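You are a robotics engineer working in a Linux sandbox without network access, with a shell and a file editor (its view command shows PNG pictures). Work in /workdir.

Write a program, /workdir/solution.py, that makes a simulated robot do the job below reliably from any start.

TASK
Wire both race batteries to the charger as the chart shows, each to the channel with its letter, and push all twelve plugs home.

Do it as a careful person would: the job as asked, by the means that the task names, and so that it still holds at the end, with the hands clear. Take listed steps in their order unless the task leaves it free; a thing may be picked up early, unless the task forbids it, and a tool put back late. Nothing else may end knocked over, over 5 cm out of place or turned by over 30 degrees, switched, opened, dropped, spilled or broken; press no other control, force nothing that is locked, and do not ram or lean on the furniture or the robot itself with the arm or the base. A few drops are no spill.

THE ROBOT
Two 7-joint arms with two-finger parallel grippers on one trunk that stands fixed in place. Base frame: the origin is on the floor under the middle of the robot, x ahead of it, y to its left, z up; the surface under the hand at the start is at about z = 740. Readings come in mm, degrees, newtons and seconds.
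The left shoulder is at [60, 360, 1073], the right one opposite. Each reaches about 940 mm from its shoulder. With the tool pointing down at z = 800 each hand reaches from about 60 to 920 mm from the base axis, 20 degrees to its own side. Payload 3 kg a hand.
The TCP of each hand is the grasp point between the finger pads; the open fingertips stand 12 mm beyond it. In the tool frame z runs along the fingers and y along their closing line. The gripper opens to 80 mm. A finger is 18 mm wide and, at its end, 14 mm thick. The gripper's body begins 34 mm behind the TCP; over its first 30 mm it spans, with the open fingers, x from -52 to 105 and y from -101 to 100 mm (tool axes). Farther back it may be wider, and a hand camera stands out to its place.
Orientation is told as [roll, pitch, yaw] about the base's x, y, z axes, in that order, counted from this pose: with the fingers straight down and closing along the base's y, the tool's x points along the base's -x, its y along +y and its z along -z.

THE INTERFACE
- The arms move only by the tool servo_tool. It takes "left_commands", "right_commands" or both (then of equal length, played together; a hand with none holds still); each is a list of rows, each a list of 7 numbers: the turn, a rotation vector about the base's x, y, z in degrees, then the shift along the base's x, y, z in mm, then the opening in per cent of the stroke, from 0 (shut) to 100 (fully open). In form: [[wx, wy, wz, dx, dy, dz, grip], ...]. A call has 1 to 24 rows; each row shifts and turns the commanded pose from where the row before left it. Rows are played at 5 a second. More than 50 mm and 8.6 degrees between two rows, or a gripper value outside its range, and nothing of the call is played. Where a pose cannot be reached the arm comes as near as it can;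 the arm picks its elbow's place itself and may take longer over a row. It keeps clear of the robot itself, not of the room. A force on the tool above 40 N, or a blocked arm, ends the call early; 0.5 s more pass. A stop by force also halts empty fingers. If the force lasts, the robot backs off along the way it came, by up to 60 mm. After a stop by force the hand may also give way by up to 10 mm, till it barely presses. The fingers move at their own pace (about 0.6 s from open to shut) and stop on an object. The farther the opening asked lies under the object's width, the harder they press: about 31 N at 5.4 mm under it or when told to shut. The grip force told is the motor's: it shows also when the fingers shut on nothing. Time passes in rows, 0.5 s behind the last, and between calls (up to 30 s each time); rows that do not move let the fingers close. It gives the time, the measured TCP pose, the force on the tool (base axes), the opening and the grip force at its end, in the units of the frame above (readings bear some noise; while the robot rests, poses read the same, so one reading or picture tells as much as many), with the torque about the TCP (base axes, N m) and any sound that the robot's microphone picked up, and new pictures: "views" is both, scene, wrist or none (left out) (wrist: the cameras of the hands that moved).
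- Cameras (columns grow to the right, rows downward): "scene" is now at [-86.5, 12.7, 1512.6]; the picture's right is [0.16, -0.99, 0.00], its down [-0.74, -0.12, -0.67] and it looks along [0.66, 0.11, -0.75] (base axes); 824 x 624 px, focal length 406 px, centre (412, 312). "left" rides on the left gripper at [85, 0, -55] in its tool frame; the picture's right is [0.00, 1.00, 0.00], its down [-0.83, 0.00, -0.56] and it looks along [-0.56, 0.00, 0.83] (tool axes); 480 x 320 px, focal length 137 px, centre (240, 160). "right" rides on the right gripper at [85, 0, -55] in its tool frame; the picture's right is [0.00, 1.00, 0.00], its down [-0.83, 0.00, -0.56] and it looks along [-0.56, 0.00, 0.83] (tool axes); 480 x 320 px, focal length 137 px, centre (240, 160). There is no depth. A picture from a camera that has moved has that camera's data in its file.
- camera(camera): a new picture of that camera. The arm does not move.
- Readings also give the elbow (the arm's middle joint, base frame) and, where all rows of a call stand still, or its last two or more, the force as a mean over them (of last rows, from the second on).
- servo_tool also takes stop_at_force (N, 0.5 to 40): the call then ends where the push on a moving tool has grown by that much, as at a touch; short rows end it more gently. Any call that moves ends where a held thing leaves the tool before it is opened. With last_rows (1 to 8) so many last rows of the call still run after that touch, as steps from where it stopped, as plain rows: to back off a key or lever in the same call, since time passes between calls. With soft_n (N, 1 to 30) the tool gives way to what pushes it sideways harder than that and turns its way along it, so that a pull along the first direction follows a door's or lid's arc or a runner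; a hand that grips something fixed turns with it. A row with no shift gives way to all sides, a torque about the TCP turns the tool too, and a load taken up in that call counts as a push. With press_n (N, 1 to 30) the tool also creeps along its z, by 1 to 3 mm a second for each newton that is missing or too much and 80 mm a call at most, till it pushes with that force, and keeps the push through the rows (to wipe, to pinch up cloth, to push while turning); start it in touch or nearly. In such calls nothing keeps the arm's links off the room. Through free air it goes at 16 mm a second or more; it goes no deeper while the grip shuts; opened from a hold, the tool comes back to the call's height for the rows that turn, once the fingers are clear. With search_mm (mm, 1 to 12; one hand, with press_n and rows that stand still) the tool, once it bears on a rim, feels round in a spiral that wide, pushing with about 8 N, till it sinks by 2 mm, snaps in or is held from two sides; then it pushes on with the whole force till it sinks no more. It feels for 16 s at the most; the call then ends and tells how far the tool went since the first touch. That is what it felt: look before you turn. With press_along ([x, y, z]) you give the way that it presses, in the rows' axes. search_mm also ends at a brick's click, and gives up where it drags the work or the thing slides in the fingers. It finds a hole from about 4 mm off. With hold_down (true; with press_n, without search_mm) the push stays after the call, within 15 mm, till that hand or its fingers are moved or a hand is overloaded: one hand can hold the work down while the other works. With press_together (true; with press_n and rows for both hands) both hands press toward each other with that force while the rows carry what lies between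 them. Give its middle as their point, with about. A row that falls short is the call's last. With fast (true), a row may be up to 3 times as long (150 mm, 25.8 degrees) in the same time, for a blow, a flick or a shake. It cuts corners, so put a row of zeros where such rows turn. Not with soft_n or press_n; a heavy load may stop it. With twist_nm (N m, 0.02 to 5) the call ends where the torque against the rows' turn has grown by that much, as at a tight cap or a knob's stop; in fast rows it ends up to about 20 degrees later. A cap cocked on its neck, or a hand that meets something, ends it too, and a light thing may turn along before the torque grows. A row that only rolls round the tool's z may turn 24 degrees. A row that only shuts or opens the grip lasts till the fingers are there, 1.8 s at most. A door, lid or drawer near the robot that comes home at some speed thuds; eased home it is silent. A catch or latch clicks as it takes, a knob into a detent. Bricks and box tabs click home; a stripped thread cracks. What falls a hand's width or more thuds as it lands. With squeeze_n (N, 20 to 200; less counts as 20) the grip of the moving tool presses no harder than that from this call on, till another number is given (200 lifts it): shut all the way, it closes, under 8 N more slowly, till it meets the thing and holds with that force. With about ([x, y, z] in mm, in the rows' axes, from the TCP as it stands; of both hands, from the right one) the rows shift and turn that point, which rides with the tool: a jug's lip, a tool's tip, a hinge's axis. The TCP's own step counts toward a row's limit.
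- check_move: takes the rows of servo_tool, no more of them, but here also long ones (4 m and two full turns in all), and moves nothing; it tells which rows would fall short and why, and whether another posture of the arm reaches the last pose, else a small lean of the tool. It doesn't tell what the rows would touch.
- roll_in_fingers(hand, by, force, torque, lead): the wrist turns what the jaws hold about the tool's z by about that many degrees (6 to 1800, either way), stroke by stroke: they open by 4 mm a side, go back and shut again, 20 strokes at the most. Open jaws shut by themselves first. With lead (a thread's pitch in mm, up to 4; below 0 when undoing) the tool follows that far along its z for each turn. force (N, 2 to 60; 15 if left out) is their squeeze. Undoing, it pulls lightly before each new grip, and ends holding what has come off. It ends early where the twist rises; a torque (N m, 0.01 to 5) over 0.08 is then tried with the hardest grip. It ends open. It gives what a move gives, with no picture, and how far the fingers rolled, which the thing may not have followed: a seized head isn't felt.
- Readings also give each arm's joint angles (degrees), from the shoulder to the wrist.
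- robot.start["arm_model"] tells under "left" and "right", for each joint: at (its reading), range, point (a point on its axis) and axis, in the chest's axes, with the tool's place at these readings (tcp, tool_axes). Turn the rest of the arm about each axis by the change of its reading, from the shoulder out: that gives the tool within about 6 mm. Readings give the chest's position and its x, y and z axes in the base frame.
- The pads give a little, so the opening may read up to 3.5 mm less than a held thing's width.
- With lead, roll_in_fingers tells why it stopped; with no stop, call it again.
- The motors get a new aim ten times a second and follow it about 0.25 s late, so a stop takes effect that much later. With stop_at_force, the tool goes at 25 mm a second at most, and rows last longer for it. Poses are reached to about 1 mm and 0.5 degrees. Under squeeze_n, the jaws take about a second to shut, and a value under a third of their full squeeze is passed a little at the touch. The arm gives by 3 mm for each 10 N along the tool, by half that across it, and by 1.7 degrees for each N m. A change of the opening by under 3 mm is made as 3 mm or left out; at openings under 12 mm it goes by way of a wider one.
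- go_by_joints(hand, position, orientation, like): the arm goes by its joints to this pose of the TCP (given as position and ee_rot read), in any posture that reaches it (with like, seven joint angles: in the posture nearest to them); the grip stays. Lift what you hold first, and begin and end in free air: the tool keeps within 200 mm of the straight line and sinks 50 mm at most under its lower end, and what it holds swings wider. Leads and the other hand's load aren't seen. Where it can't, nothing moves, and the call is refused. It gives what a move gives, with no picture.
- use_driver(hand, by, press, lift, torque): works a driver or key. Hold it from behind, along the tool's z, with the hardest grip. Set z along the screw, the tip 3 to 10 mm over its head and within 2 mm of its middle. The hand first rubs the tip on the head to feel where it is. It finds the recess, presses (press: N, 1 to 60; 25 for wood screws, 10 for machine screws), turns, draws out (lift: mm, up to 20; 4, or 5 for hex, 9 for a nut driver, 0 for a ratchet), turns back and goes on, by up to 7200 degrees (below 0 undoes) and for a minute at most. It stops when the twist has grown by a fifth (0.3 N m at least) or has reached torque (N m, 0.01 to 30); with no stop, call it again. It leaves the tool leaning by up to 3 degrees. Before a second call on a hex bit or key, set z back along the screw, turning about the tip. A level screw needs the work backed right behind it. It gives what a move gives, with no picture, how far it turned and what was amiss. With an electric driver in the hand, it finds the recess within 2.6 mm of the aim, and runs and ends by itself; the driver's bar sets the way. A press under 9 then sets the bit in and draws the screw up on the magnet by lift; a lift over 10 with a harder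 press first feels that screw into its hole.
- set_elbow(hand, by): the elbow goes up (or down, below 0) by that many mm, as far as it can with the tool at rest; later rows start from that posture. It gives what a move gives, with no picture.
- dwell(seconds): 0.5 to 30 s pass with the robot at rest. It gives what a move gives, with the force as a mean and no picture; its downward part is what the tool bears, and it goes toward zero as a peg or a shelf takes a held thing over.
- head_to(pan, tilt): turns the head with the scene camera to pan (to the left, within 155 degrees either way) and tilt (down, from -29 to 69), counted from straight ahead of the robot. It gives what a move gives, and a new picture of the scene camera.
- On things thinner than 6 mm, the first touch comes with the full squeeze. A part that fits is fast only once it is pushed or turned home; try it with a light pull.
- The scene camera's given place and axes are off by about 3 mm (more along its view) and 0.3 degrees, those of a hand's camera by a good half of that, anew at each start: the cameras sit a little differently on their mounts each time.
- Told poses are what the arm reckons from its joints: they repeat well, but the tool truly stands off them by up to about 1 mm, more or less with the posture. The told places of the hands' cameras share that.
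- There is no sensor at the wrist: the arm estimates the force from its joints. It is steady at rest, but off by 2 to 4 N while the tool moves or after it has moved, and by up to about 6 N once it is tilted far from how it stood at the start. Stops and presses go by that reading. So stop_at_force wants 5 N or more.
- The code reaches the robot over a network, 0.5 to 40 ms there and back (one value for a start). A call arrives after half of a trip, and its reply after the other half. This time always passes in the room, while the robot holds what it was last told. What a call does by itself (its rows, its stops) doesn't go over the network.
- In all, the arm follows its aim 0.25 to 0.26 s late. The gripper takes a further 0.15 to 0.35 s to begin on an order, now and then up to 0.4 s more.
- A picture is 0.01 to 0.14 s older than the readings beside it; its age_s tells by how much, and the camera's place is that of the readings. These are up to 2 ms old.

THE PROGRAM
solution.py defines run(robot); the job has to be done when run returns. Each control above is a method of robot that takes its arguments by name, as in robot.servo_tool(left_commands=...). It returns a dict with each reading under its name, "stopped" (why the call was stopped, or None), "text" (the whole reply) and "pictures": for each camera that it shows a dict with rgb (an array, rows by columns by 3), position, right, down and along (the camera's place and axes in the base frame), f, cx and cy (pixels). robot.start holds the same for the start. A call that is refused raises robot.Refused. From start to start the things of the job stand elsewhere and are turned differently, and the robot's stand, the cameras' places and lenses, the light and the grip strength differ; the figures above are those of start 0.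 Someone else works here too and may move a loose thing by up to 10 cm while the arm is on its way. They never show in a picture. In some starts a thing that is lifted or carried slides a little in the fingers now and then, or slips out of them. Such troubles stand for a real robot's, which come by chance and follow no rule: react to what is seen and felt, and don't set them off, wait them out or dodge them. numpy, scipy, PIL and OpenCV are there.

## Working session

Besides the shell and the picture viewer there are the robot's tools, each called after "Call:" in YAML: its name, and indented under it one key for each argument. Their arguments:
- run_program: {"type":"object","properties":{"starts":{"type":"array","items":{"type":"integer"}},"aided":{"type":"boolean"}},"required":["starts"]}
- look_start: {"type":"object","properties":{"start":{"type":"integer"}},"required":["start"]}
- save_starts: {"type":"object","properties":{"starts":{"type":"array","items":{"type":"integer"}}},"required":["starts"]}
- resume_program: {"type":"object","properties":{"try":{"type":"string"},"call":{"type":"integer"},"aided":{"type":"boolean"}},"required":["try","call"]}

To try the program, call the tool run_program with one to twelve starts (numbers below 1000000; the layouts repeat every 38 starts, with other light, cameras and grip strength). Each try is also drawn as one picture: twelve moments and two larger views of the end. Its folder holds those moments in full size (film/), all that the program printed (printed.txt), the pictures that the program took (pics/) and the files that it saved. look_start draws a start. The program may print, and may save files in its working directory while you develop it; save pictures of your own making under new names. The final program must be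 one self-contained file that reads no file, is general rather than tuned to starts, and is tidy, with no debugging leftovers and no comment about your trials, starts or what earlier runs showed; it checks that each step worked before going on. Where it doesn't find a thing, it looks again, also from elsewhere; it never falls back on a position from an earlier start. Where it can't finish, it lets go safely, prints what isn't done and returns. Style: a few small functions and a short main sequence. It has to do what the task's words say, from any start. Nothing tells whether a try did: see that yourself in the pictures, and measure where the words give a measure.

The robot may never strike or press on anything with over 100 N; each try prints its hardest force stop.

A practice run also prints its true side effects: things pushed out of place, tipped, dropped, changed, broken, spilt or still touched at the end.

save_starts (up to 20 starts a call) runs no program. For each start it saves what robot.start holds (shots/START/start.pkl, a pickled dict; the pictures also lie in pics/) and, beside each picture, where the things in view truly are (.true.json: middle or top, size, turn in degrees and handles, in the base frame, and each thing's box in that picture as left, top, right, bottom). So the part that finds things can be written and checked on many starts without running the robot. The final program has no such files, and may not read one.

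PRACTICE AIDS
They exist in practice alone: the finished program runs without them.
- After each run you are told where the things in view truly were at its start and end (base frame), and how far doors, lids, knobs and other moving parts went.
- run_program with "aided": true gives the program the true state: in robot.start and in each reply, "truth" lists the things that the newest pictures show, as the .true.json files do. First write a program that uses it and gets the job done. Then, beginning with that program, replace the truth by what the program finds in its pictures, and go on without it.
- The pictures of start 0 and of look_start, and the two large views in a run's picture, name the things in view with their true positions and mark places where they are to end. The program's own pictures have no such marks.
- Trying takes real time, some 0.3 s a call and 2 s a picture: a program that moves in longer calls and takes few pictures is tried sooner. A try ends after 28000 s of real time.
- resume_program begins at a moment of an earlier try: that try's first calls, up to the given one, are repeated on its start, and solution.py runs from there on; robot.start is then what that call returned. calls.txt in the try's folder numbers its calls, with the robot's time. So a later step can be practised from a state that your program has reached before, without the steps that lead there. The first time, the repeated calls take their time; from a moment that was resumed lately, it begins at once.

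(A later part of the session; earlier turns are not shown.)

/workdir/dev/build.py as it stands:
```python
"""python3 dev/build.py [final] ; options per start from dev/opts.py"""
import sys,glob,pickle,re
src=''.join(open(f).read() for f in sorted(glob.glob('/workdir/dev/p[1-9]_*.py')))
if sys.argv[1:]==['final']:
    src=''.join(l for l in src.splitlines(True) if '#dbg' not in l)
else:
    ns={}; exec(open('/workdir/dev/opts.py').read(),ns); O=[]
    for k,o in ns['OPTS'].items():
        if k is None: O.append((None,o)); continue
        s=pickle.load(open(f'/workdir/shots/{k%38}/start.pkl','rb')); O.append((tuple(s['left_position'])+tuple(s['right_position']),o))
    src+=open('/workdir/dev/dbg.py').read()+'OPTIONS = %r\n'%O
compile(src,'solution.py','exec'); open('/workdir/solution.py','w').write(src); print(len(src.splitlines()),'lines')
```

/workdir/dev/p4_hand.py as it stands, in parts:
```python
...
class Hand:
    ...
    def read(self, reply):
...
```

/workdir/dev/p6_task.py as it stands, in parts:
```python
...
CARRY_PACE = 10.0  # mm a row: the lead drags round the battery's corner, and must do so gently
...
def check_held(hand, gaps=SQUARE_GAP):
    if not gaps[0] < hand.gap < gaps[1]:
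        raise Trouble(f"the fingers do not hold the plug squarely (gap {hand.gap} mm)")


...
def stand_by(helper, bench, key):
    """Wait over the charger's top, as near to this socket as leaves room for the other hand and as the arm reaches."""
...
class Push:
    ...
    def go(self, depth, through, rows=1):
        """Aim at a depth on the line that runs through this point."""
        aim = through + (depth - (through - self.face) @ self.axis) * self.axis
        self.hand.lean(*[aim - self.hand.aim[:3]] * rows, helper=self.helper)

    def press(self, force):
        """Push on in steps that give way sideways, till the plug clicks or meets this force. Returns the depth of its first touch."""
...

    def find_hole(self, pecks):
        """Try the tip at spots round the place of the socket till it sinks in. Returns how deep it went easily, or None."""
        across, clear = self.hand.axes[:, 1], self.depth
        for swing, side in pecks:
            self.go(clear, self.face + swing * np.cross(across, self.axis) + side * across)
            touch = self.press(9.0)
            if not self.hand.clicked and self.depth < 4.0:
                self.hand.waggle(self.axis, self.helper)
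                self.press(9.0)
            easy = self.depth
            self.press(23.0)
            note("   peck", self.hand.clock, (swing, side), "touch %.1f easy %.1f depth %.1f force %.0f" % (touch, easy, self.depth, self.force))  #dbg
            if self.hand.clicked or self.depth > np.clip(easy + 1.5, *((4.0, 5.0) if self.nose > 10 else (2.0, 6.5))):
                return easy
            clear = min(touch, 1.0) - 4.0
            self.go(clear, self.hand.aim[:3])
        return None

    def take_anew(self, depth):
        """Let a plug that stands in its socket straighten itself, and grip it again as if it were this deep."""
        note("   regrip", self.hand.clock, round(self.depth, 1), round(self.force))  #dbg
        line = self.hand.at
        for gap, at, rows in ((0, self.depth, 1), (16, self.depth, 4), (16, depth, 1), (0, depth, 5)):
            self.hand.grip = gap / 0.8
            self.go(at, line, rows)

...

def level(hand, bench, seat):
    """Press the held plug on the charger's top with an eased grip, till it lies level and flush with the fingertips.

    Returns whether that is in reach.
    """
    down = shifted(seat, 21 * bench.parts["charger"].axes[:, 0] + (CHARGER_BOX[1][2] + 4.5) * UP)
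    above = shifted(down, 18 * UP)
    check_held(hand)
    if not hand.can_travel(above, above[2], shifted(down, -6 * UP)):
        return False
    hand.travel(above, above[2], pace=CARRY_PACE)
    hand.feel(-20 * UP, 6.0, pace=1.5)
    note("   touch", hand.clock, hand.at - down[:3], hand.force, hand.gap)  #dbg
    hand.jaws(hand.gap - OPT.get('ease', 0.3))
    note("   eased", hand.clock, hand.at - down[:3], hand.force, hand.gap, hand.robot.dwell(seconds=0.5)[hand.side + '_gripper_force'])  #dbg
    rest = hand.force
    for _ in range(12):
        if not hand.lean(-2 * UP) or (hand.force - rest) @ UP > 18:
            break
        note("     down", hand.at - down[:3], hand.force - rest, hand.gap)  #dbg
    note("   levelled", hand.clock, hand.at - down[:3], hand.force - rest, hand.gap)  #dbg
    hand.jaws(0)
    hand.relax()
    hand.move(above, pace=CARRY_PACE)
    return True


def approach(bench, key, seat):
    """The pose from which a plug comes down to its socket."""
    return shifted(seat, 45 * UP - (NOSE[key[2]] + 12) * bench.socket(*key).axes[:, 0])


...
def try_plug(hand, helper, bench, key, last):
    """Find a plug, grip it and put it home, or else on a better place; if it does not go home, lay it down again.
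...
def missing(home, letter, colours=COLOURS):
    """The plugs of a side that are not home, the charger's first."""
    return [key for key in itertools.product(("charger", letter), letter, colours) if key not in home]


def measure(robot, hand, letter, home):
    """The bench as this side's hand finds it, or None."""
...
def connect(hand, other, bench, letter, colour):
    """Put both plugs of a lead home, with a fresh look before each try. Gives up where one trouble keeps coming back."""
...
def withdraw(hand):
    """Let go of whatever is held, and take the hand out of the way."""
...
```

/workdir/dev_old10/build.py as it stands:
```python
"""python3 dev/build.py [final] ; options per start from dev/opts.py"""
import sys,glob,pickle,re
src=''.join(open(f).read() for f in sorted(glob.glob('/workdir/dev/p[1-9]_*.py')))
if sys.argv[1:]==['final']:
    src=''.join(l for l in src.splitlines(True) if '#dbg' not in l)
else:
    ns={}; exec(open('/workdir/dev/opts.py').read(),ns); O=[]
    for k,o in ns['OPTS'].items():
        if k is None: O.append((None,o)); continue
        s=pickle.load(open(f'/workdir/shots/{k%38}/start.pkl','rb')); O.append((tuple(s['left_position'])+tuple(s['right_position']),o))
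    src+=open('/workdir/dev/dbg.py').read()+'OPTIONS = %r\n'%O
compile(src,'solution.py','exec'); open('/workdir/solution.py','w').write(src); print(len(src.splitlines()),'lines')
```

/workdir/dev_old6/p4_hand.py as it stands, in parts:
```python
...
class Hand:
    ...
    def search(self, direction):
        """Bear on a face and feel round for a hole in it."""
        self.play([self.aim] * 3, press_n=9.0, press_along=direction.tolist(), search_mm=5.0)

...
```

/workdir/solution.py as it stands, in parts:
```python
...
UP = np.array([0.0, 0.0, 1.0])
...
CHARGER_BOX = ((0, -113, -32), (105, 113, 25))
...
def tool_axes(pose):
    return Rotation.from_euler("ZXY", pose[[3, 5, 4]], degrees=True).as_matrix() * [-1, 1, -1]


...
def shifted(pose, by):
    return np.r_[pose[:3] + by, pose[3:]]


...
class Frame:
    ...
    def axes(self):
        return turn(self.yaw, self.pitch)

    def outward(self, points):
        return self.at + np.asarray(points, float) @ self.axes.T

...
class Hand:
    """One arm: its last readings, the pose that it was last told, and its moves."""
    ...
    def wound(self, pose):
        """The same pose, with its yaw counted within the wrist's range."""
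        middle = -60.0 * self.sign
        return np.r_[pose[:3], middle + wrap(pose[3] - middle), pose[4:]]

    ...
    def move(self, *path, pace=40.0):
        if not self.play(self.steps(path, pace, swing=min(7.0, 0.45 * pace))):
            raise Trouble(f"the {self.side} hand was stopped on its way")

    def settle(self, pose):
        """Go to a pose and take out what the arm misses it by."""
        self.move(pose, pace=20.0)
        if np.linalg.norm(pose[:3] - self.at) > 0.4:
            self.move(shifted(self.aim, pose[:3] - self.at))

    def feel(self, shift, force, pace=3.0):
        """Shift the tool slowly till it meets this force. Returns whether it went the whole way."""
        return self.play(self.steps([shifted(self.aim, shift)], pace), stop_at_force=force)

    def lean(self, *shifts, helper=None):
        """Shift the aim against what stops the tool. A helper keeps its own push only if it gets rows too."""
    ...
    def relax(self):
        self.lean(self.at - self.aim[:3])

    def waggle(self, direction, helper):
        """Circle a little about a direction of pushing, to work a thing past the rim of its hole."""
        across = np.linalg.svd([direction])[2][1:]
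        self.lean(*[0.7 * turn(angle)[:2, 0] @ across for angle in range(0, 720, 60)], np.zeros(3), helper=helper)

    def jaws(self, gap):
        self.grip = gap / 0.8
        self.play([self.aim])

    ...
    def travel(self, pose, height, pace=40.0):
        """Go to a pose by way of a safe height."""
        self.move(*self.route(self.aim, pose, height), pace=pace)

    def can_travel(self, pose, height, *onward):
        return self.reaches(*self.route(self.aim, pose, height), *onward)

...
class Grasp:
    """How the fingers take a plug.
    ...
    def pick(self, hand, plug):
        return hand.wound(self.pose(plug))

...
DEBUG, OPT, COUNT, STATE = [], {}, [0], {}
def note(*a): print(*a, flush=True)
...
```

```bash
cd /workdir; cat > dev/t20.py <<'E'
import glob,re,numpy as np,collections
R=[];N=collections.Counter()
for run in sorted(glob.glob('runs/03[7-9]_*')+glob.glob('runs/04[0-5]_*')):
    L=open(run+'/printed.txt').read().splitlines(); key=None; steps=[]; n=0
    for i,l in enumerate(L):
        m=re.search(r"plan \('(\w+)', '(.)', '(\w+)'\)",l)
        if m: key=m.groups()
        if 'held: ' in l: n=0; tilt=re.search(r'tilt (\d+)',l).group(1); steps=[]
        if l.startswith('     step'): steps.append([np.array(x.split(),float) for x in re.findall(r'\[([^\]]*)\]',l)[:2]])
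        if l.startswith('   peck') and key:
            m=re.search(r'touch (\S+) easy (\S+) depth (\S+) force (\S+)',l); t,e,d,f=map(float,m.groups()); n+=1
            last='peck' not in next(x for x in L[i+1:] if 'peck' in x or 'pushed' in x); out=next(x for x in L[i:] if 'pushed' in x)
            kind=key[0][0].replace('A','b').replace('B','b')+('w' if key[2]=='white' else 'p')
            ax=0 if key[0]=='charger' else 2
            if last and 'True' in out: N[kind,'ok',e>=3]+=1
            hard=[s for s in steps if abs(s[1][ax])>11]
            drift=np.delete(steps[-1][0]-hard[0][0],ax) if hard else np.zeros(2)
            if e<3 and d>2.4: R.append((kind,last and 'True' in out,run[5:],n,tilt,t,e,d,f,'hard',len(hard),'drift',drift.round(1).tolist(),'R'*('regrip' in L[i+1])))
            steps=[]
print(sorted(N.items()))
for r in sorted(R): print(*r)
E
python3 dev/t20.py
```

```text
[(('bp', 'ok', True), 132), (('bw', 'ok', False), 25), (('bw', 'ok', True), 30), (('cp', 'ok', True), 156), (('cw', 'ok', False), 10), (('cw', 'ok', True), 67)]
bp False 043_start111 1 17 0.7 0.8 2.6 24.0 hard 6 drift [0.7, 1.8] R
bw False 037_start22 5 11 2.3 2.6 2.6 15.0 hard 1 drift [0.0, 0.0] 
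bw False 037_start25 1 90 1.7 2.6 2.6 10.0 hard 0 drift [0.0, 0.0] 
bw False 037_start28 1 90 2.2 2.9 2.9 9.0 hard 0 drift [0.0, 0.0] 
bw False 037_start28 4 2 2.5 2.8 2.8 13.0 hard 1 drift [0.0, 0.0] 
bw False 037_start28 4 90 2.2 2.8 2.8 10.0 hard 0 drift [0.0, 0.0] 
bw False 037_start29 1 90 2.6 2.6 2.6 13.0 hard 1 drift [0.0, 0.0] 
bw True 037_start27 1 4 0.8 2.8 7.4 10.0 hard 2 drift [0.1, 0.1] 
bw True 037_start32 1 4 0.2 1.8 7.2 12.0 hard 3 drift [-0.2, 0.1] 
bw True 039_start19 1 6 -0.0 0.8 7.5 14.0 hard 6 drift [-0.1, 0.7] 
bw True 039_start23 1 0 0.6 0.9 7.0 10.0 hard 3 drift [0.6, 0.0] 
bw True 039_start24 1 2 0.2 2.3 6.8 10.0 hard 2 drift [-0.2, 0.0] 
bw True 039_start24 2 1 0.7 2.6 6.9 10.0 hard 2 drift [0.0, -0.2] 
bw True 039_start28 1 0 -0.5 1.6 5.9 8.0 hard 2 drift [0.3, 0.0] 
bw True 039_start28 1 1 2.8 2.9 9.7 11.0 hard 3 drift [0.2, -0.1] 
bw True 039_start29 2 1 -0.3 2.1 7.2 9.0 hard 3 drift [-0.3, -0.4] 
bw True 039_start29 7 3 0.9 2.0 8.6 16.0 hard 7 drift [0.1, 0.4] 
bw True 039_start33 1 4 -0.3 0.6 6.2 12.0 hard 5 drift [-0.3, 0.4] 
bw True 039_start34 7 3 0.1 1.5 7.9 12.0 hard 5 drift [-0.5, -0.5] 
bw True 039_start35 1 89 1.4 1.9 4.2 24.0 hard 6 drift [0.1, -0.2] R
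bw True 041_start100 1 1 -0.1 -0.0 2.5 26.0 hard 7 drift [0.3, -0.5] R
bw True 041_start101 1 3 -0.3 -0.2 8.3 17.0 hard 7 drift [0.0, -1.1] 
bw True 041_start105 1 2 0.8 2.7 7.2 9.0 hard 1 drift [-0.1, -0.1] 
bw True 041_start107 1 1 1.0 1.4 8.4 11.0 hard 4 drift [0.3, 0.3] 
bw True 041_start110 1 1 -0.2 1.3 6.1 10.0 hard 2 drift [-0.3, 0.0] 
bw True 041_start111 1 6 0.5 1.4 7.0 15.0 hard 6 drift [0.4, 0.4] 
bw True 041_start113 1 3 1.2 2.2 8.8 14.0 hard 7 drift [0.0, 0.5] 
bw True 041_start93 1 0 -0.7 1.2 5.4 7.0 hard 1 drift [0.1, -0.1] 
bw True 041_start94 1 1 1.3 1.5 7.9 14.0 hard 6 drift [-0.2, -0.2] 
bw True 044_start11 1 90 1.1 2.8 7.1 8.0 hard 2 drift [-0.4, -0.4] 
bw True 044_start3 1 90 -0.3 1.0 5.4 7.0 hard 1 drift [-0.6, -0.1] 
bw True 044_start6 1 4 -2.1 -0.8 5.6 9.0 hard 5 drift [-0.6, 0.1] 
cp False 044_start5 1 111 2.2 2.4 3.7 26.0 hard 6 drift [0.6, -1.1] 
cp False 045_start1 1 112 -1.1 -0.3 10.7 24.0 hard 14 drift [0.5, -7.4] R
cw False 039_start35 1 90 2.2 2.5 3.8 9.0 hard 13 drift [0.4, 0.0] 
cw False 044_start3 2 90 -2.0 -1.3 4.9 24.0 hard 9 drift [0.0, -1.5] 
cw False 044_start8 1 72 2.2 2.7 5.0 27.0 hard 5 drift [-0.5, 0.3] 
cw False 045_start3 1 90 -0.7 0.4 10.5 23.0 hard 12 drift [-0.2, -2.3] R
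cw False 045_start4 1 97 -0.5 -0.4 6.2 25.0 hard 10 drift [-0.9, -1.9] R
cw True 037_start27 3 90 0.9 2.7 7.4 7.0 hard 2 drift [0.2, 0.0] 
cw True 037_start32 1 90 0.8 2.3 5.8 7.0 hard 1 drift [0.2, 0.2] 
cw True 039_start20 1 90 2.4 2.8 8.9 7.0 hard 3 drift [0.1, -0.3] 
cw True 039_start22 1 92 1.7 2.6 8.6 8.0 hard 1 drift [-0.2, 0.1] 
cw True 039_start35 1 89 0.6 1.7 6.8 7.0 hard 1 drift [-0.1, -0.1] 
cw True 041_start100 1 89 1.6 2.6 8.4 7.0 hard 1 drift [0.1, -0.1] 
cw True 041_start101 1 91 0.1 1.9 5.1 23.0 hard 6 drift [-0.2, 0.3] R
cw True 041_start108 1 90 -0.1 2.3 6.8 7.0 hard 1 drift [0.1, -0.1] 
cw True 041_start95 1 90 0.7 1.5 6.8 9.0 hard 2 drift [0.0, 0.2] 
cw True 044_start2 1 84 0.5 1.7 5.8 23.0 hard 6 drift [-0.3, -0.5] R
```

```bash
cd /workdir; python3 - <<'E'
def sub(f,a,b):
    s=open(f).read(); assert s.count(a)==1,(f,a,s.count(a)); open(f,'w').write(s.replace(a,b))
f='dev/p6_task.py'
s=open(f).read()
a=s.index('def level'); b=s.index('def approach')
s=s[:a]+'''def level(hand, bench, seat):
    """Press the held plug on the charger's top till it lies level and then, with an eased grip, flush with the fingertips.

    Returns whether that is in reach.
    """
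    check_held(hand)
    spots = (shifted(seat, bench.parts["charger"].axes @ [ahead, 0, CHARGER_BOX[1][2] + 23]) for ahead in (28, 20))
    above = next((spot for spot in spots if hand.can_travel(spot, spot[2], shifted(spot, -26 * UP))), None)
    if above is None:
        return False
    hand.travel(above, above[2], pace=CARRY_PACE)
    hand.feel(-20 * UP, 6.0, pace=1.5)
    rest = hand.force
    note("   touch", hand.clock, hand.at - above[:3] + 18.5 * UP, hand.force, hand.gap)  #dbg
    for gap in (hand.gap - 0.5, 0):
        for _ in range(12):
            if not hand.lean(-2 * UP) or (hand.force - rest) @ UP > 19:
                break
        note("   pressed", hand.clock, hand.at - above[:3] + 18.5 * UP, hand.force - rest, hand.gap)  #dbg
        hand.relax()
        hand.jaws(gap)
    note("   levelled")  #dbg
    hand.move(above, pace=CARRY_PACE)
    return True


'''+s[b:]
a=s.index('    def find_hole'); b=s.index('    def take_anew')
s=s[:a]+'''    def find_hole(self, pecks):
        """Try the tip at spots round the place of the socket till it sinks in. Returns how deep it went easily, or None.

        A hard push on the socket's face would turn the plug in the fingers, so the tip has to sink a little
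        by itself first. Only the blade of a battery's white plug may catch at the very mouth.
        """
        across, clear, face = self.hand.axes[:, 1], self.depth, 0.0
        least, surely = (3.0, 5.0) if self.nose > 10 else (1.3 if self.helper else -1.0, 6.5)
        for swing, side in pecks:
            self.go(clear, self.face + swing * np.cross(across, self.axis) + side * across)
            face = min(face, self.press(9.0))
            if not self.hand.clicked and self.depth < 4.0:
                self.hand.waggle(self.axis, self.helper)
                self.press(9.0)
            easy = self.depth
            if easy > face + least:
                self.press(23.0)
            note("   peck", self.hand.clock, (swing, side), "touch %.1f easy %.1f depth %.1f force %.0f" % (face, easy, self.depth, self.force))  #dbg
            if self.hand.clicked or self.depth > np.clip(easy + 1.5, 2.0, surely):
                return easy
            clear = face - 4.0
            self.go(clear, self.hand.aim[:3])
        return None

'''+s[b:]
open(f,'w').write(s)
E
cat > dev/inject2.py <<'E'
_grip = grip
def grip(hand, plug, grasp):
    slide, pivot = OPT['slide'], OPT['pivot']
    OPT['n'] -= 1
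    if OPT['n'] == 0:
        pose = hand.wound(replace(grasp, lean=grasp.lean - pivot).pose(plug))
        local = (plug.outward([-12, 0, 0]) - grasp.pose(plug)[:3]) @ tool_axes(grasp.pose(plug)) + [0, 0, slide]
        pose[:3] = plug.outward([-12, 0, 0]) - tool_axes(pose) @ local
        pose[2] = max(pose[2], bench_z(plug, grasp.lean - pivot))
        hand.settle(pose)
        hand.jaws(0); note('INJECT', slide, pivot, hand.gap)
        hand.move(shifted(hand.aim, 25 * UP), shifted(grasp.pick(hand, plug), 40 * UP), pace=10.0)
        return grasp, np.zeros(3)
    return _grip(hand, plug, grasp)
def bench_z(plug, lean): return Grasp(lean).pose(replace(plug, pitch=0))[2] - 0.5
def _run(robot):
    hands, home = {"A": Hand(robot, "left"), "B": Hand(robot, "right")}, set()
    for hand in hands.values():
        withdraw(hand)
    letter = OPT['side']; hand, other = hands[letter], hands['AB'.replace(letter, '')]
    bench = measure(robot, hand, letter, home)
    key = ('charger', letter, OPT['colour'])
    try:
        if OPT['n'] == 1:
            stand_by(other, bench, key); try_plug(hand, other, bench, key, None)
        else:
            connect(hand, other, bench, letter, OPT['colour'])
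    except Trouble as t:
        print('side', letter, ':', t)
    print('not home:', missing(home, letter, [OPT['colour']]))
TRIES = 7
E
cat > dev/opts.py <<'E'
def o(side,colour,slide,pivot,n=1): return dict(side=side,colour=colour,slide=slide,pivot=pivot,n=n)
OPTS={37:o('B','red',6,22),1:o('B','red',2,22),2:o('A','black',7,24),3:o('B','white',5,22),4:o('A','white',2,22),5:o('B','black',4,17),
6:o('A','black',2,20,2),7:o('B','white',2,20,2)}
E
python3 dev/build.py; cat dev/inject2.py >> solution.py
```

```text
1466 lines
```

Call:
run_program:
  starts: [37,1,2,3,4,5,6,7]
  aided: true

```text
start 37: the program ran to its end; ended at 127 s after 117 calls; force stops 0; side effects: none; picture: runs/046_start37/film.png
truly, at the start (base frame, mm): red lead middle [658.0, 317.0, 752.0]; red plug middle [638.0, 224.0, 754.0], turned -180.0 degrees; red plug middle [680.0, 224.0, 754.0], turned -180.0 degrees; white lead middle [756.0, 318.0, 752.0]; white plug middle [736.0, 227.0, 754.0], turned -180.0 degrees; white plug middle [778.0, 228.0, 754.0], turned -180.0 degrees; black lead middle [854.0, 319.0, 752.0]; black plug middle [834.0, 225.0, 754.0], turned -180.0 degrees; black plug middle [876.0, 225.0, 754.0], turned -180.0 degrees; black lead middle [663.0, -299.0, 752.0]; black plug middle [641.0, -205.0, 754.0], turned 0.0 degrees; black plug middle [683.0, -205.0, 754.0], turned 0.0 degrees; red lead middle [761.0, -298.0, 752.0]; red plug middle [739.0, -205.0, 754.0], turned 0.0 degrees; red plug middle [781.0, -204.0, 754.0], turned 0.0 degrees; white lead middle [859.0, -297.0, 752.0]
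truly, at the end (base frame, mm): red lead middle [658.0, 317.0, 752.0]; red plug middle [638.0, 224.0, 754.0], turned -180.0 degrees; red plug middle [680.0, 224.0, 754.0], turned -180.0 degrees; white lead middle [756.0, 318.0, 752.0]; white plug middle [736.0, 227.0, 754.0], turned -180.0 degrees; white plug middle [778.0, 228.0, 754.0], turned -180.0 degrees; black lead middle [854.0, 319.0, 752.0]; black plug middle [834.0, 225.0, 754.0], turned -180.0 degrees; black plug middle [876.0, 225.0, 754.0], turned -180.0 degrees; black lead middle [663.0, -299.0, 752.0]; black plug middle [641.0, -205.0, 754.0], turned 0.0 degrees; black plug middle [683.0, -205.0, 754.0], turned 0.0 degrees; red lead middle [691.0, -75.0, 780.0]; red plug middle [774.0, -18.0, 781.0], turned -90.0 degrees; red plug middle [786.0, -132.0, 756.0], turned -107.0 degrees; white lead middle [859.0, -297.0, 752.0]
 [-0.3  0.1  0.5] [ 2.3 -0.4 18.9]
     step [-16.9  -0.    0. ] [-0.6 -0.3  0. ] [ 2.1 -0.5 18.3]
     step [-15.3  -0.4  -0.1] [-0.6 -0.5 -0.1] [-0.2  1.6 20.9]
     step [-13.2  -0.4  -0.1] [-0.1  0.2  0.3] [ 0.6 -0.2 18.9]
     step [-11.6  -0.2   0.7] [-2.9 -0.4  1.4] [ 0.8  1.5 20.2]
     step [-11.4  -0.    0.9] [-12.2  -2.8   4.4] [ 2.3  0.7 18.8]
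     step [-10.6   0.4   1.7] [-13.4  -3.5   6.7] [ 1.5  1.4 19.7]
     step [-10.2   0.3   1.9] [-15.1  -2.7   4.1] [ 5.1 -2.6 15. ]
     step [-4.8 -0.   2.3] [-4.  -2.   3.2] [ 1.8 -0.2 18.4]
     step [-3.8  0.1  2.1] [-6.8 -2.   3.9] [ 1.3  0.4 19. ]
     step [-2.7 -0.1  2.3] [-10.6  -3.4   5. ] [ 0.2  1.4 19.6]
     step [-2.1 -0.   2.4] [-10.7  -2.7   2.8] [ 5.5 -2.9 15.4]
     step [-1.5 -0.1  2.3] [-12.4  -3.3   3.9] [ 2.8 -0.5 17.9]
     step [ 1.9 -0.   2.2] [-8.1 -1.4  4.2] [-0.6  1.4 19.9]
   peck 118.8 (0, 0) touch 0.0 easy 3.4 depth 15.9 force 8
   pushed 118.8 True [ 1.9 -0.   2.2] 10.8
not home: [('B', 'B', 'red')]

start 1: the program ran to its end; ended at 149 s after 147 calls; force stops 0; side effects: none; picture: runs/046_start1/film.png
truly, at the start (base frame, mm): red lead middle [588.0, 271.0, 752.0]; red plug middle [569.0, 177.0, 754.0], turned -179.0 degrees; red plug middle [611.0, 178.0, 754.0], turned -179.0 degrees; white lead middle [686.0, 272.0, 752.0]; white plug middle [667.0, 181.0, 754.0], turned -179.0 degrees; white plug middle [709.0, 182.0, 754.0], turned -179.0 degrees; black lead middle [784.0, 274.0, 752.0]; black plug middle [765.0, 180.0, 754.0], turned -179.0 degrees; black plug middle [807.0, 180.0, 754.0], turned -179.0 degrees; black lead middle [597.0, -345.0, 752.0]; black plug middle [574.0, -252.0, 754.0], turned 1.0 degrees; black plug middle [616.0, -251.0, 754.0], turned 1.0 degrees; red lead middle [695.0, -344.0, 752.0]; red plug middle [672.0, -251.0, 754.0], turned 1.0 degrees; red plug middle [714.0, -250.0, 754.0], turned 1.0 degrees; white lead middle [792.0, -343.0, 752.0]
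truly, at the end (base frame, mm): red lead middle [589.0, 270.0, 752.0]; red plug middle [570.0, 176.0, 754.0], turned -179.0 degrees; red plug middle [612.0, 177.0, 754.0], turned -179.0 degrees; white lead middle [687.0, 272.0, 752.0]; white plug middle [668.0, 181.0, 754.0], turned -179.0 degrees; white plug middle [710.0, 182.0, 754.0], turned -179.0 degrees; black lead middle [785.0, 274.0, 752.0]; black plug middle [767.0, 180.0, 754.0], turned -179.0 degrees; black plug middle [809.0, 180.0, 754.0], turned -179.0 degrees; black lead middle [599.0, -346.0, 752.0]; black plug middle [578.0, -253.0, 754.0], turned 0.0 degrees; black plug middle [620.0, -252.0, 754.0], turned 0.0 degrees; red lead middle [625.0, -121.0, 779.0]; red plug middle [710.0, -64.0, 781.0], turned -89.0 degrees; red plug middle [719.0, -181.0, 756.0], turned -110.0 degrees; white lead middle [795.0, -343.0, 752.0]
 -7.7 16.1]
     step [-6.8 -0.1 -2.3] [-25.8  -4.    4.3] [ 5.6 -3.7 19.8]
   peck 127.9 (0, 0) touch 0.0 easy 4.8 depth 7.2 force 26
   regrip 127.9 7.2 26
     step [-10.6  -0.2  -1.6] [-2.5 -2.6  2.8] [ 4.6 -3.6 20.4]
     step [-10.4  -0.1  -1.6] [-7.7 -4.   4.9] [ 4.8 -4.  20.3]
     step [-9.7 -0.3 -1.3] [-10.8  -4.4   3.1] [ 5.  -4.1 19.6]
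     step [-9.1 -0.3 -1.3] [-11.5  -2.7   0.9] [ 8.3 -7.6 16.1]
     step [-8.8 -0.3 -1.3] [-12.4  -2.9   1.3] [ 8.1 -7.  16.6]
     step [-8.2  0.  -1.5] [-16.   -3.7   1.2] [ 8.9 -7.6 16.2]
     step [-7.9  0.1 -1.5] [-23.2  -4.1   8.4] [ 2.8 -0.9 22.8]
     step [-7.   0.1 -1.5] [-24.8  -5.2   8.3] [ 5.8 -3.8 19.5]
     step [-6.7  0.  -1.5] [-23.6  -3.2   4.7] [ 6.4 -4.4 18.7]
     step [-4.4 -0.4 -1.6] [-23.1  -2.2   5.8] [ 8.9 -3.6 19.6]
     step [-4.3 -0.4 -1.6] [-23.8  -1.    4.9] [ 8.4 -2.9 20.6]
     step [-0.5 -0.4 -0.9] [-17.6  -1.8   3.7] [ 5.9 -0.7 22.3]
   pushed 141.4 True [-0.5 -0.4 -0.9] 11.2
not home: [('B', 'B', 'red')]

start 2: the program ran to its end; ended at 134 s after 128 calls; force stops 0; side effects: none; picture: runs/046_start2/film.png
truly, at the start (base frame, mm): red lead middle [589.0, 257.0, 752.0]; red plug middle [568.0, 163.0, 754.0], turned 180.0 degrees; red plug middle [610.0, 163.0, 754.0], turned 180.0 degrees; white lead middle [687.0, 257.0, 752.0]; white plug middle [666.0, 166.0, 754.0], turned 180.0 degrees; white plug middle [708.0, 166.0, 754.0], turned 180.0 degrees; black lead middle [785.0, 256.0, 752.0]; black plug middle [764.0, 163.0, 754.0], turned 180.0 degrees; black plug middle [806.0, 163.0, 754.0], turned 180.0 degrees; black lead middle [588.0, -360.0, 752.0]; black plug middle [567.0, -266.0, 754.0], turned 0.0 degrees; black plug middle [609.0, -266.0, 754.0], turned 0.0 degrees; red lead middle [686.0, -360.0, 752.0]; red plug middle [665.0, -266.0, 754.0], turned 0.0 degrees; red plug middle [707.0, -266.0, 754.0], turned 0.0 degrees; white lead middle [784.0, -360.0, 752.0]
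truly, at the end (base frame, mm): red lead middle [589.0, 257.0, 752.0]; red plug middle [568.0, 163.0, 754.0], turned 180.0 degrees; red plug middle [610.0, 163.0, 754.0], turned 180.0 degrees; white lead middle [686.0, 253.0, 752.0]; white plug middle [666.0, 162.0, 754.0], turned 180.0 degrees; white plug middle [708.0, 162.0, 754.0], turned -179.0 degrees; black lead middle [671.0, 94.0, 760.0]; black plug middle [702.0, 8.0, 781.0], turned -90.0 degrees; black plug middle [794.0, 149.0, 754.0], turned -73.0 degrees; black lead middle [588.0, -360.0, 752.0]; black plug middle [567.0, -266.0, 754.0], turned 0.0 degrees; black plug middle [609.0, -266.0, 754.0], turned 0.0 degrees; red lead middle [686.0, -360.0, 752.0]; red plug middle [665.0, -266.0, 754.0], turned 0.0 degrees; red plug middle [707.0, -266.0, 754.0], turned 0.0 degrees; white lead middle [784.0, -360.0, 752.0]
-11.8  -0.4  -2.4] [-9.2  1.8  0.4] [ 3.7  3.6 11.6]
   peck 116.4 (2.2, 0) touch 0.0 easy 2.2 depth 2.2 force 11
     step [-16.6   0.6   2.2] [-1.5  0.6 -1. ] [-2.7 -1.6 21.7]
     step [-14.4   0.3   2.8] [-0.7  0.2 -0.3] [-4.2 -2.4 21.1]
     step [-12.3  -0.    2.3] [-1.7  0.6  0.1] [ 0.2  1.7 13.7]
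     step [-10.4  -0.1   2.5] [-2.8 -1.3  0.7] [ 3.5  2.9 12.1]
     step [-8.8 -0.4  2.9] [-3.8 -1.4  0.3] [-3.5 -2.  20.8]
     step [-7.2 -0.6  3. ] [-6.8  1.1  1.7] [-3.1 -2.9 22.5]
     step [-4.9 -0.5  3.1] [-1.7 -2.2  0.3] [-0.6 -0.4 18.6]
     step [-4.3 -0.5  2.9] [-6.5 -0.7  3.2] [-2.4 -2.6 22. ]
     step [-3.7 -0.5  2.9] [-6.6  0.7  0.8] [ 3.4  3.1 11.8]
     step [-2.8 -0.5  3. ] [-9.8 -0.2  2.6] [ 0.1 -0.7 19.2]
     step [-1.7 -0.6  3. ] [-14.9   3.    6. ] [ 0.3 -0.7 18.6]
     step [ 1.2 -0.3  2.9] [-6.9 -0.6  1.6] [-4.  -2.6 22. ]
   peck 126.4 (-2.2, 0) touch 0.0 easy 11.2 depth 15.2 force 7
   pushed 126.4 True [ 1.2 -0.3  2.9] 10.8
not home: [('A', 'A', 'black')]

start 3: the program ran to its end; ended at 121 s after 112 calls; force stops 0; side effects: none; picture: runs/046_start3/film.png
truly, at the start (base frame, mm): red lead middle [614.0, 287.0, 752.0]; red plug middle [593.0, 193.0, 754.0], turned -180.0 degrees; red plug middle [635.0, 193.0, 754.0], turned -180.0 degrees; white lead middle [712.0, 287.0, 752.0]; white plug middle [691.0, 196.0, 754.0], turned -180.0 degrees; white plug middle [733.0, 196.0, 754.0], turned -180.0 degrees; black lead middle [810.0, 287.0, 752.0]; black plug middle [789.0, 193.0, 754.0], turned -180.0 degrees; black plug middle [831.0, 193.0, 754.0], turned -180.0 degrees; black lead middle [615.0, -330.0, 752.0]; black plug middle [594.0, -236.0, 754.0], turned 0.0 degrees; black plug middle [636.0, -236.0, 754.0], turned 0.0 degrees; red lead middle [713.0, -330.0, 752.0]; red plug middle [692.0, -236.0, 754.0], turned 0.0 degrees; red plug middle [734.0, -236.0, 754.0], turned 0.0 degrees; white lead middle [811.0, -329.0, 752.0]
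truly, at the end (base frame, mm): red lead middle [614.0, 287.0, 752.0]; red plug middle [594.0, 193.0, 754.0], turned -180.0 degrees; red plug middle [636.0, 193.0, 754.0], turned 180.0 degrees; white lead middle [712.0, 287.0, 752.0]; white plug middle [692.0, 196.0, 754.0], turned 180.0 degrees; white plug middle [734.0, 196.0, 754.0], turned 180.0 degrees; black lead middle [810.0, 287.0, 752.0]; black plug middle [790.0, 193.0, 754.0], turned -180.0 degrees; black plug middle [832.0, 193.0, 754.0], turned 180.0 degrees; black lead middle [615.0, -330.0, 752.0]; black plug middle [594.0, -236.0, 754.0], turned 0.0 degrees; black plug middle [636.0, -236.0, 754.0], turned 0.0 degrees; red lead middle [713.0, -329.0, 752.0]; red plug middle [692.0, -235.0, 754.0], turned 0.0 degrees; red plug middle [734.0, -236.0, 754.0], turned 0.0 degrees; white lead middle [691.0, -178.0, 768.0]
1.5  0.1 22.5] 11.1
   pressed 90.0 [3.2 1.5 0.3] [-6.3 -1.7 20.5] 11.9
   levelled
  see#4 97.2 
   held: truth-want [-16. 310. -28.] tilt 90 yaw -180.0
   hold 103.2 [-0.7  2.5 24.6]
     step [-12.8   0.3   0. ] [ 0.8 -0.2 -0.2] [ 7.4 -5.1 16.2]
     step [-10.6   0.2   0.6] [ 1.1  0.3 -0.2] [ 6.8 -4.8 16.4]
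     step [-8.8  0.3 -0.4] [ 0.5  0.3 -0.5] [ 0.9  0.8 21.9]
     step [-6.4  0.3  0.5] [0.3 0.  0.9] [ 3.8 -1.2 20.4]
     step [-5.2  0.2 -0.6] [-2.   0.  -1.7] [ 5.2 -3.7 17.3]
     step [-4.   0.4 -0.5] [-8.  -1.5  0.5] [ 1.5  2.  22.8]
     step [-3.7  0.2 -0.5] [-8.3 -1.9 -1.5] [ 5.5 -4.  16.6]
     step [-2.2 -0.2 -0.5] [-11.5  -1.7   2.3] [ 4.2 -1.1 19.7]
     step [-1.7 -0.1 -0.5] [-14.1  -1.7   2.7] [ 1.8  1.3 21.6]
     step [ 1.3  0.  -0.4] [-9.3 -2.   1.2] [-0.2  3.4 24.4]
     step [ 2.3  0.  -0.7] [-7.8 -1.7 -1.4] [ 6.5 -5.  15.3]
   peck 112.8 (0, 0) touch 0.0 easy 5.8 depth 10.3 force 8
   pushed 112.8 True [ 2.3  0.  -0.7] 11.3
not home: [('B', 'B', 'white')]

start 4: the program ran to its end; ended at 103 s after 92 calls; force stops 0; side effects: none; picture: runs/046_start4/film.png
truly, at the start (base frame, mm): red lead middle [649.0, 338.0, 752.0]; red plug middle [630.0, 244.0, 754.0], turned -179.0 degrees; red plug middle [672.0, 245.0, 754.0], turned -179.0 degrees; white lead middle [747.0, 340.0, 752.0]; white plug middle [728.0, 249.0, 754.0], turned -179.0 degrees; white plug middle [770.0, 250.0, 754.0], turned -179.0 degrees; black lead middle [845.0, 342.0, 752.0]; black plug middle [826.0, 248.0, 754.0], turned -179.0 degrees; black plug middle [868.0, 249.0, 754.0], turned -179.0 degrees; black lead middle [661.0, -278.0, 752.0]; black plug middle [638.0, -185.0, 754.0], turned 1.0 degrees; black plug middle [680.0, -184.0, 754.0], turned 1.0 degrees; red lead middle [759.0, -276.0, 752.0]; red plug middle [736.0, -183.0, 754.0], turned 1.0 degrees; red plug middle [778.0, -182.0, 754.0], turned 1.0 degrees; white lead middle [857.0, -274.0, 752.0]
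truly, at the end (base frame, mm): red lead middle [653.0, 338.0, 752.0]; red plug middle [637.0, 244.0, 754.0], turned -177.0 degrees; red plug middle [679.0, 245.0, 754.0], turned -177.0 degrees; white lead middle [691.0, 122.0, 776.0]; white plug middle [763.0, 57.0, 756.0], turned -101.0 degrees; white plug middle [783.0, 183.0, 756.0], turned -64.0 degrees; black lead middle [849.0, 341.0, 752.0]; black plug middle [833.0, 247.0, 754.0], turned -177.0 degrees; black plug middle [875.0, 247.0, 754.0], turned -177.0 degrees; black lead middle [662.0, -278.0, 752.0]; black plug middle [641.0, -185.0, 754.0], turned -1.0 degrees; black plug middle [683.0, -184.0, 754.0], turned -1.0 degrees; red lead middle [760.0, -277.0, 752.0]; red plug middle [739.0, -183.0, 754.0], turned -1.0 degrees; red plug middle [781.0, -183.0, 754.0], turned -1.0 degrees; white lead middle [858.0, -275.0, 752.0]
6.4 -0.5 -1.2] [-7.2  0.9  0.9] [ 1.2  1.4 17.9]
     step [-6.  -0.2 -2.1] [-11.1   2.2   0.3] [ 1.   1.3 17. ]
     step [-5.6  0.  -2.6] [-15.3   3.    0.4] [-0.6  0.6 17.7]
     step [-5.2 -0.2 -2.5] [-18.1   3.4   0.4] [ 1.1  1.5 16.3]
     step [-4.8  0.1 -4.5] [-17.3   2.7  -1.8] [ 3.3  2.6 14.8]
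     step [-3.3 -0.2 -4.5] [-20.7   3.2   0.9] [ 3.   1.2 16. ]
     step [-1.5 -0.5 -4.3] [-15.5   1.7  -4.4] [6.6 4.  9.8]
     step [-0.6 -0.6 -4.7] [-17.7   1.6  -4.7] [8.1 3.9 9.4]
     step [ 0.8 -1.1 -5. ] [-19.9   3.2   1.2] [ 6.9 -0.6 18.1]
     step [ 1.7 -1.2 -4.8] [-21.8   3.6  -0.9] [ 6.9  0.8 14.6]
     step [ 1.9 -1.2 -4.9] [-23.6   2.3   0.1] [ 6.4  1.1 14.5]
   peck 94.5 (0, 0) touch 0.0 easy 2.4 depth 9.9 force 24
   regrip 94.5 9.9 24
   pushed 99.6 False [-8.1 -1.5 -5. ] 0.0
  see#4 100.3 
   held: truth-want [  6.  -1. -21.] tilt 83 yaw -101.0
side A : the fingers do not hold the plug squarely (gap 0.0 mm)
not home: [('charger', 'A', 'white'), ('A', 'A', 'white')]

start 5: the program ran to its end; ended at 138 s after 132 calls; force stops 0; side effects: none; picture: runs/046_start5/film.png
truly, at the start (base frame, mm): red lead middle [650.0, 284.0, 752.0]; red plug middle [629.0, 191.0, 754.0], turned -180.0 degrees; red plug middle [671.0, 191.0, 754.0], turned 180.0 degrees; white lead middle [748.0, 284.0, 752.0]; white plug middle [727.0, 194.0, 754.0], turned -180.0 degrees; white plug middle [769.0, 194.0, 754.0], turned 180.0 degrees; black lead middle [846.0, 284.0, 752.0]; black plug middle [825.0, 190.0, 754.0], turned -180.0 degrees; black plug middle [867.0, 190.0, 754.0], turned 180.0 degrees; black lead middle [651.0, -332.0, 752.0]; black plug middle [629.0, -238.0, 754.0], turned 0.0 degrees; black plug middle [671.0, -239.0, 754.0], turned 0.0 degrees; red lead middle [748.0, -332.0, 752.0]; red plug middle [727.0, -239.0, 754.0], turned 0.0 degrees; red plug middle [769.0, -239.0, 754.0], turned 0.0 degrees; white lead middle [846.0, -332.0, 752.0]
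truly, at the end (base frame, mm): red lead middle [650.0, 284.0, 752.0]; red plug middle [629.0, 191.0, 754.0], turned -180.0 degrees; red plug middle [671.0, 191.0, 754.0], turned 180.0 degrees; white lead middle [748.0, 284.0, 752.0]; white plug middle [727.0, 194.0, 754.0], turned -180.0 degrees; white plug middle [769.0, 194.0, 754.0], turned 180.0 degrees; black lead middle [846.0, 284.0, 752.0]; black plug middle [825.0, 191.0, 754.0], turned -180.0 degrees; black plug middle [867.0, 191.0, 754.0], turned 180.0 degrees; black lead middle [659.0, -138.0, 767.0]; black plug middle [764.0, -84.0, 781.0], turned -90.0 degrees; black plug middle [730.0, -208.0, 755.0], turned -108.0 degrees; red lead middle [748.0, -332.0, 752.0]; red plug middle [727.0, -238.0, 754.0], turned 0.0 degrees; red plug middle [769.0, -238.0, 754.0], turned 0.0 degrees; white lead middle [846.0, -332.0, 752.0]
] 11.8
   levelled
  see#5 113.8 
   held: truth-want [-1. -0. -0.] tilt 90 yaw -89.0
   hold 120.0 [ 3.  -2.4 21.2]
     step [-18.5  -0.2   0.1] [ 0.3  0.4 -0.3] [ 0.4  0.6 24.1]
     step [-17.   -0.2   0.4] [-0.1  0.1 -0.6] [-0.6 -0.1 23.9]
     step [-14.8  -0.4   0.3] [ 0.4  0.1 -0.2] [ 1.7 -0.3 23.2]
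     step [-13.   -0.7   0.3] [0.5 0.1 0.1] [ 1.1 -0.7 22.8]
     step [-10.7  -0.8   1. ] [-1.6 -1.3  1.2] [ 2.7 -2.2 20.7]
     step [-9.6 -0.8  0.7] [-3.4 -2.7  1.6] [ 5.6 -5.1 18.1]
     step [-6.7 -0.8  0.9] [-1.2 -2.1  1.6] [ 1.  -0.1 23.2]
     step [-5.8 -0.7  1.1] [-2.8 -1.8  1.4] [ 0.8 -1.4 21.9]
     step [-4.7 -0.8  0.9] [-4.9 -2.8  1.6] [ 5.7 -5.1 18. ]
     step [-3.6 -0.7  1. ] [-11.1  -3.1   5. ] [ 1.8 -1.2 21.4]
     step [-1.4 -0.9  0.8] [-6.3 -1.4  3.1] [ 1.9 -0.2 22.8]
     step [ 0.  -0.8  1. ] [-6.1 -1.2  3.8] [ 0.5  0.  22.9]
   peck 130.1 (0, 0) touch 0.0 easy 10.4 depth 14.0 force 6
   pushed 130.1 True [ 0.  -0.8  1. ] 11.1
not home: [('B', 'B', 'black')]

start 6: the program ran to its end; ended at 289 s after 235 calls; force stops 0; side effects: none; picture: runs/046_start6/film.png
truly, at the start (base frame, mm): red lead middle [590.0, 355.0, 752.0]; red plug middle [571.0, 261.0, 754.0], turned -179.0 degrees; red plug middle [613.0, 262.0, 754.0], turned -179.0 degrees; white lead middle [688.0, 357.0, 752.0]; white plug middle [669.0, 266.0, 754.0], turned -179.0 degrees; white plug middle [711.0, 267.0, 754.0], turned -179.0 degrees; black lead middle [786.0, 359.0, 752.0]; black plug middle [767.0, 265.0, 754.0], turned -179.0 degrees; black plug middle [809.0, 265.0, 754.0], turned -179.0 degrees; black lead middle [601.0, -261.0, 752.0]; black plug middle [578.0, -168.0, 754.0], turned 1.0 degrees; black plug middle [620.0, -167.0, 754.0], turned 1.0 degrees; red lead middle [699.0, -259.0, 752.0]; red plug middle [676.0, -166.0, 754.0], turned 1.0 degrees; red plug middle [718.0, -165.0, 754.0], turned 1.0 degrees; white lead middle [797.0, -257.0, 752.0]
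truly, at the end (base frame, mm): red lead middle [590.0, 355.0, 752.0]; red plug middle [571.0, 261.0, 754.0], turned -179.0 degrees; red plug middle [613.0, 262.0, 754.0], turned -179.0 degrees; white lead middle [688.0, 357.0, 752.0]; white plug middle [669.0, 266.0, 754.0], turned -179.0 degrees; black lead middle [631.0, 45.0, 791.0]; black plug middle [708.0, 109.0, 781.0], turned -89.0 degrees; black plug middle [602.0, 80.0, 784.0], turned 11.0 degrees; black lead middle [601.0, -261.0, 752.0]; black plug middle [578.0, -168.0, 754.0], turned 1.0 degrees; black plug middle [620.0, -167.0, 754.0], turned 1.0 degrees; red lead middle [699.0, -259.0, 752.0]; red plug middle [676.0, -166.0, 754.0], turned 1.0 degrees; red plug middle [718.0, -165.0, 754.0], turned 1.0 degrees; white lead middle [797.0, -257.0, 752.0]; white plug middle [774.0, -167.0, 754.0], turned 1.0 degrees
.2 -0.   6. ] [-2.2 -0.6  1.4] 
     step [ 0.2 -0.   5.6] [-2.9 -0.3  5.5] 
     step [0.4 0.2 4.8] [-3.8 -0.2  9. ] 
     step [0.2 0.2 4.6] [-1.3 -0.8  9. ] 
     step [0.4 0.2 3.6] [-4.2  0.6 14.4] 
     step [0.2 0.2 3.4] [-2.4  0.  14.6] 
     step [0.4 0.5 2.6] [-2.9 -0.1 16.6] 
     step [ 0.3  0.7 -1.3] [-1.9  0.3 10.7] 
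   peck 267.0 (0, 0) touch 0.0 easy 10.4 depth 15.3 force 11
   pushed 267.0 True [ 0.3  0.7 -1.3] 12.3
     step [ 0.3  0.6 -1.3] [-3.2  2.1 16.4] 
     step [ 0.3  0.6 -1.3] [-4.   2.3 17.8] 
     step [ 0.3  0.7 -1.4] [-4.6  0.9 21.7] 
     step [ 0.4  0.8 -1.4] [-5.7  1.  23.9] 
   bottom 15.3 15.4 24
   regrip 270.0 15.4 24
     step [0.2 0.2 0.9] [-2.9 -0.2  4.1] 
     step [0.3 0.3 0.9] [-4.2  0.4  9.3] 
     step [0.3 0.3 0.8] [-4.9  0.2 10.9] 
     step [0.4 0.4 0.8] [-6.6  0.8 15.8] 
     step [0.4 0.5 0.7] [-4.8  0.4 17.4] 
     step [0.4 0.6 0.7] [-4.1 -1.7 16.7] 
     step [0.4 1.1 0.7] [-7.8 -0.7 24.9] 
   bottom 13.1 13.3 25 False
not home: []

start 7: the program ran to its end; ended at 551 s after 492 calls; force stops 0; side effects: none; picture: runs/046_start7/film.png
truly, at the start (base frame, mm): red lead middle [598.0, 373.0, 752.0]; red plug middle [578.0, 279.0, 754.0], turned 180.0 degrees; red plug middle [620.0, 279.0, 754.0], turned 180.0 degrees; white lead middle [697.0, 373.0, 752.0]; white plug middle [676.0, 282.0, 754.0], turned 180.0 degrees; white plug middle [718.0, 282.0, 754.0], turned 180.0 degrees; black lead middle [794.0, 372.0, 752.0]; black plug middle [774.0, 279.0, 754.0], turned 180.0 degrees; black plug middle [816.0, 279.0, 754.0], turned 180.0 degrees; black lead middle [598.0, -244.0, 752.0]; black plug middle [577.0, -150.0, 754.0], turned 0.0 degrees; black plug middle [619.0, -150.0, 754.0], turned 0.0 degrees; red lead middle [696.0, -244.0, 752.0]; red plug middle [675.0, -150.0, 754.0], turned 0.0 degrees; red plug middle [717.0, -150.0, 754.0], turned 0.0 degrees; white lead middle [794.0, -244.0, 752.0]
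truly, at the end (base frame, mm): red lead middle [598.0, 373.0, 752.0]; red plug middle [578.0, 279.0, 754.0], turned -180.0 degrees; red plug middle [620.0, 279.0, 754.0], turned 180.0 degrees; white lead middle [697.0, 373.0, 752.0]; white plug middle [676.0, 282.0, 754.0], turned -180.0 degrees; white plug middle [718.0, 282.0, 754.0], turned -180.0 degrees; black lead middle [794.0, 372.0, 752.0]; black plug middle [774.0, 279.0, 754.0], turned -180.0 degrees; black plug middle [816.0, 279.0, 754.0], turned -180.0 degrees; black lead middle [598.0, -244.0, 752.0]; black plug middle [577.0, -150.0, 754.0], turned -1.0 degrees; black plug middle [620.0, -150.0, 754.0], turned -1.0 degrees; red lead middle [696.0, -244.0, 752.0]; red plug middle [675.0, -150.0, 754.0], turned 0.0 degrees; red plug middle [717.0, -150.0, 754.0], turned 0.0 degrees; white lead middle [655.0, -102.0, 776.0]
.7  3.8  8.1] [-0.7 -1.4 10.2] 
     step [-0.3  3.9  8.1] [-1.7 -0.7 14.4] 
     step [-0.3  4.   8.1] [-2.4 -1.6 18.6] 
     step [0.1 4.2 8. ] [-3.6 -2.2 22.7] 
     step [0.2 4.3 8. ] [-2.4 -1.4 22.7] 
     step [0.2 4.3 8. ] [-2.4 -2.5 26.7] 
   peck 523.1 (4.4, 0) touch -0.1 easy -0.1 depth -0.0 force 27
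     step [-0.6 -5.1  9.2] [ 0.   1.4 -1.9] 
     step [-0.4 -4.9  8. ] [ 0.1 -0.1  0.1] 
     step [-0.3 -4.9  7.9] [-0.8 -0.7  4.5] 
     step [-0.3 -4.9  7.9] [-2.4 -1.4  9.6] 
     step [-0.  -4.9  7.9] [-2.2 -0.8 13. ] 
     step [ 0.1 -4.9  7.9] [-4.1 -1.3 16.5] 
     step [ 0.1 -4.9  7.9] [-1.8 -1.  20.1] 
     step [ 0.1 -4.8  7.9] [-2.8 -1.2 22.3] 
     step [ 0.2 -4.8  7.8] [-2.7 -1.1 25. ] 
   peck 534.3 (-4.4, 0) touch -0.1 easy 0.1 depth 0.2 force 25
   pushed 535.0 False [-1.  -4.4 10.6] 11.6
  see#27 535.8 
   held: truth-want [ 74. 323. -42.] tilt 90 yaw -180.0
   lay down at 90
white plug of battery B: the plug did not click home
not home: [('B', 'B', 'white')]
```

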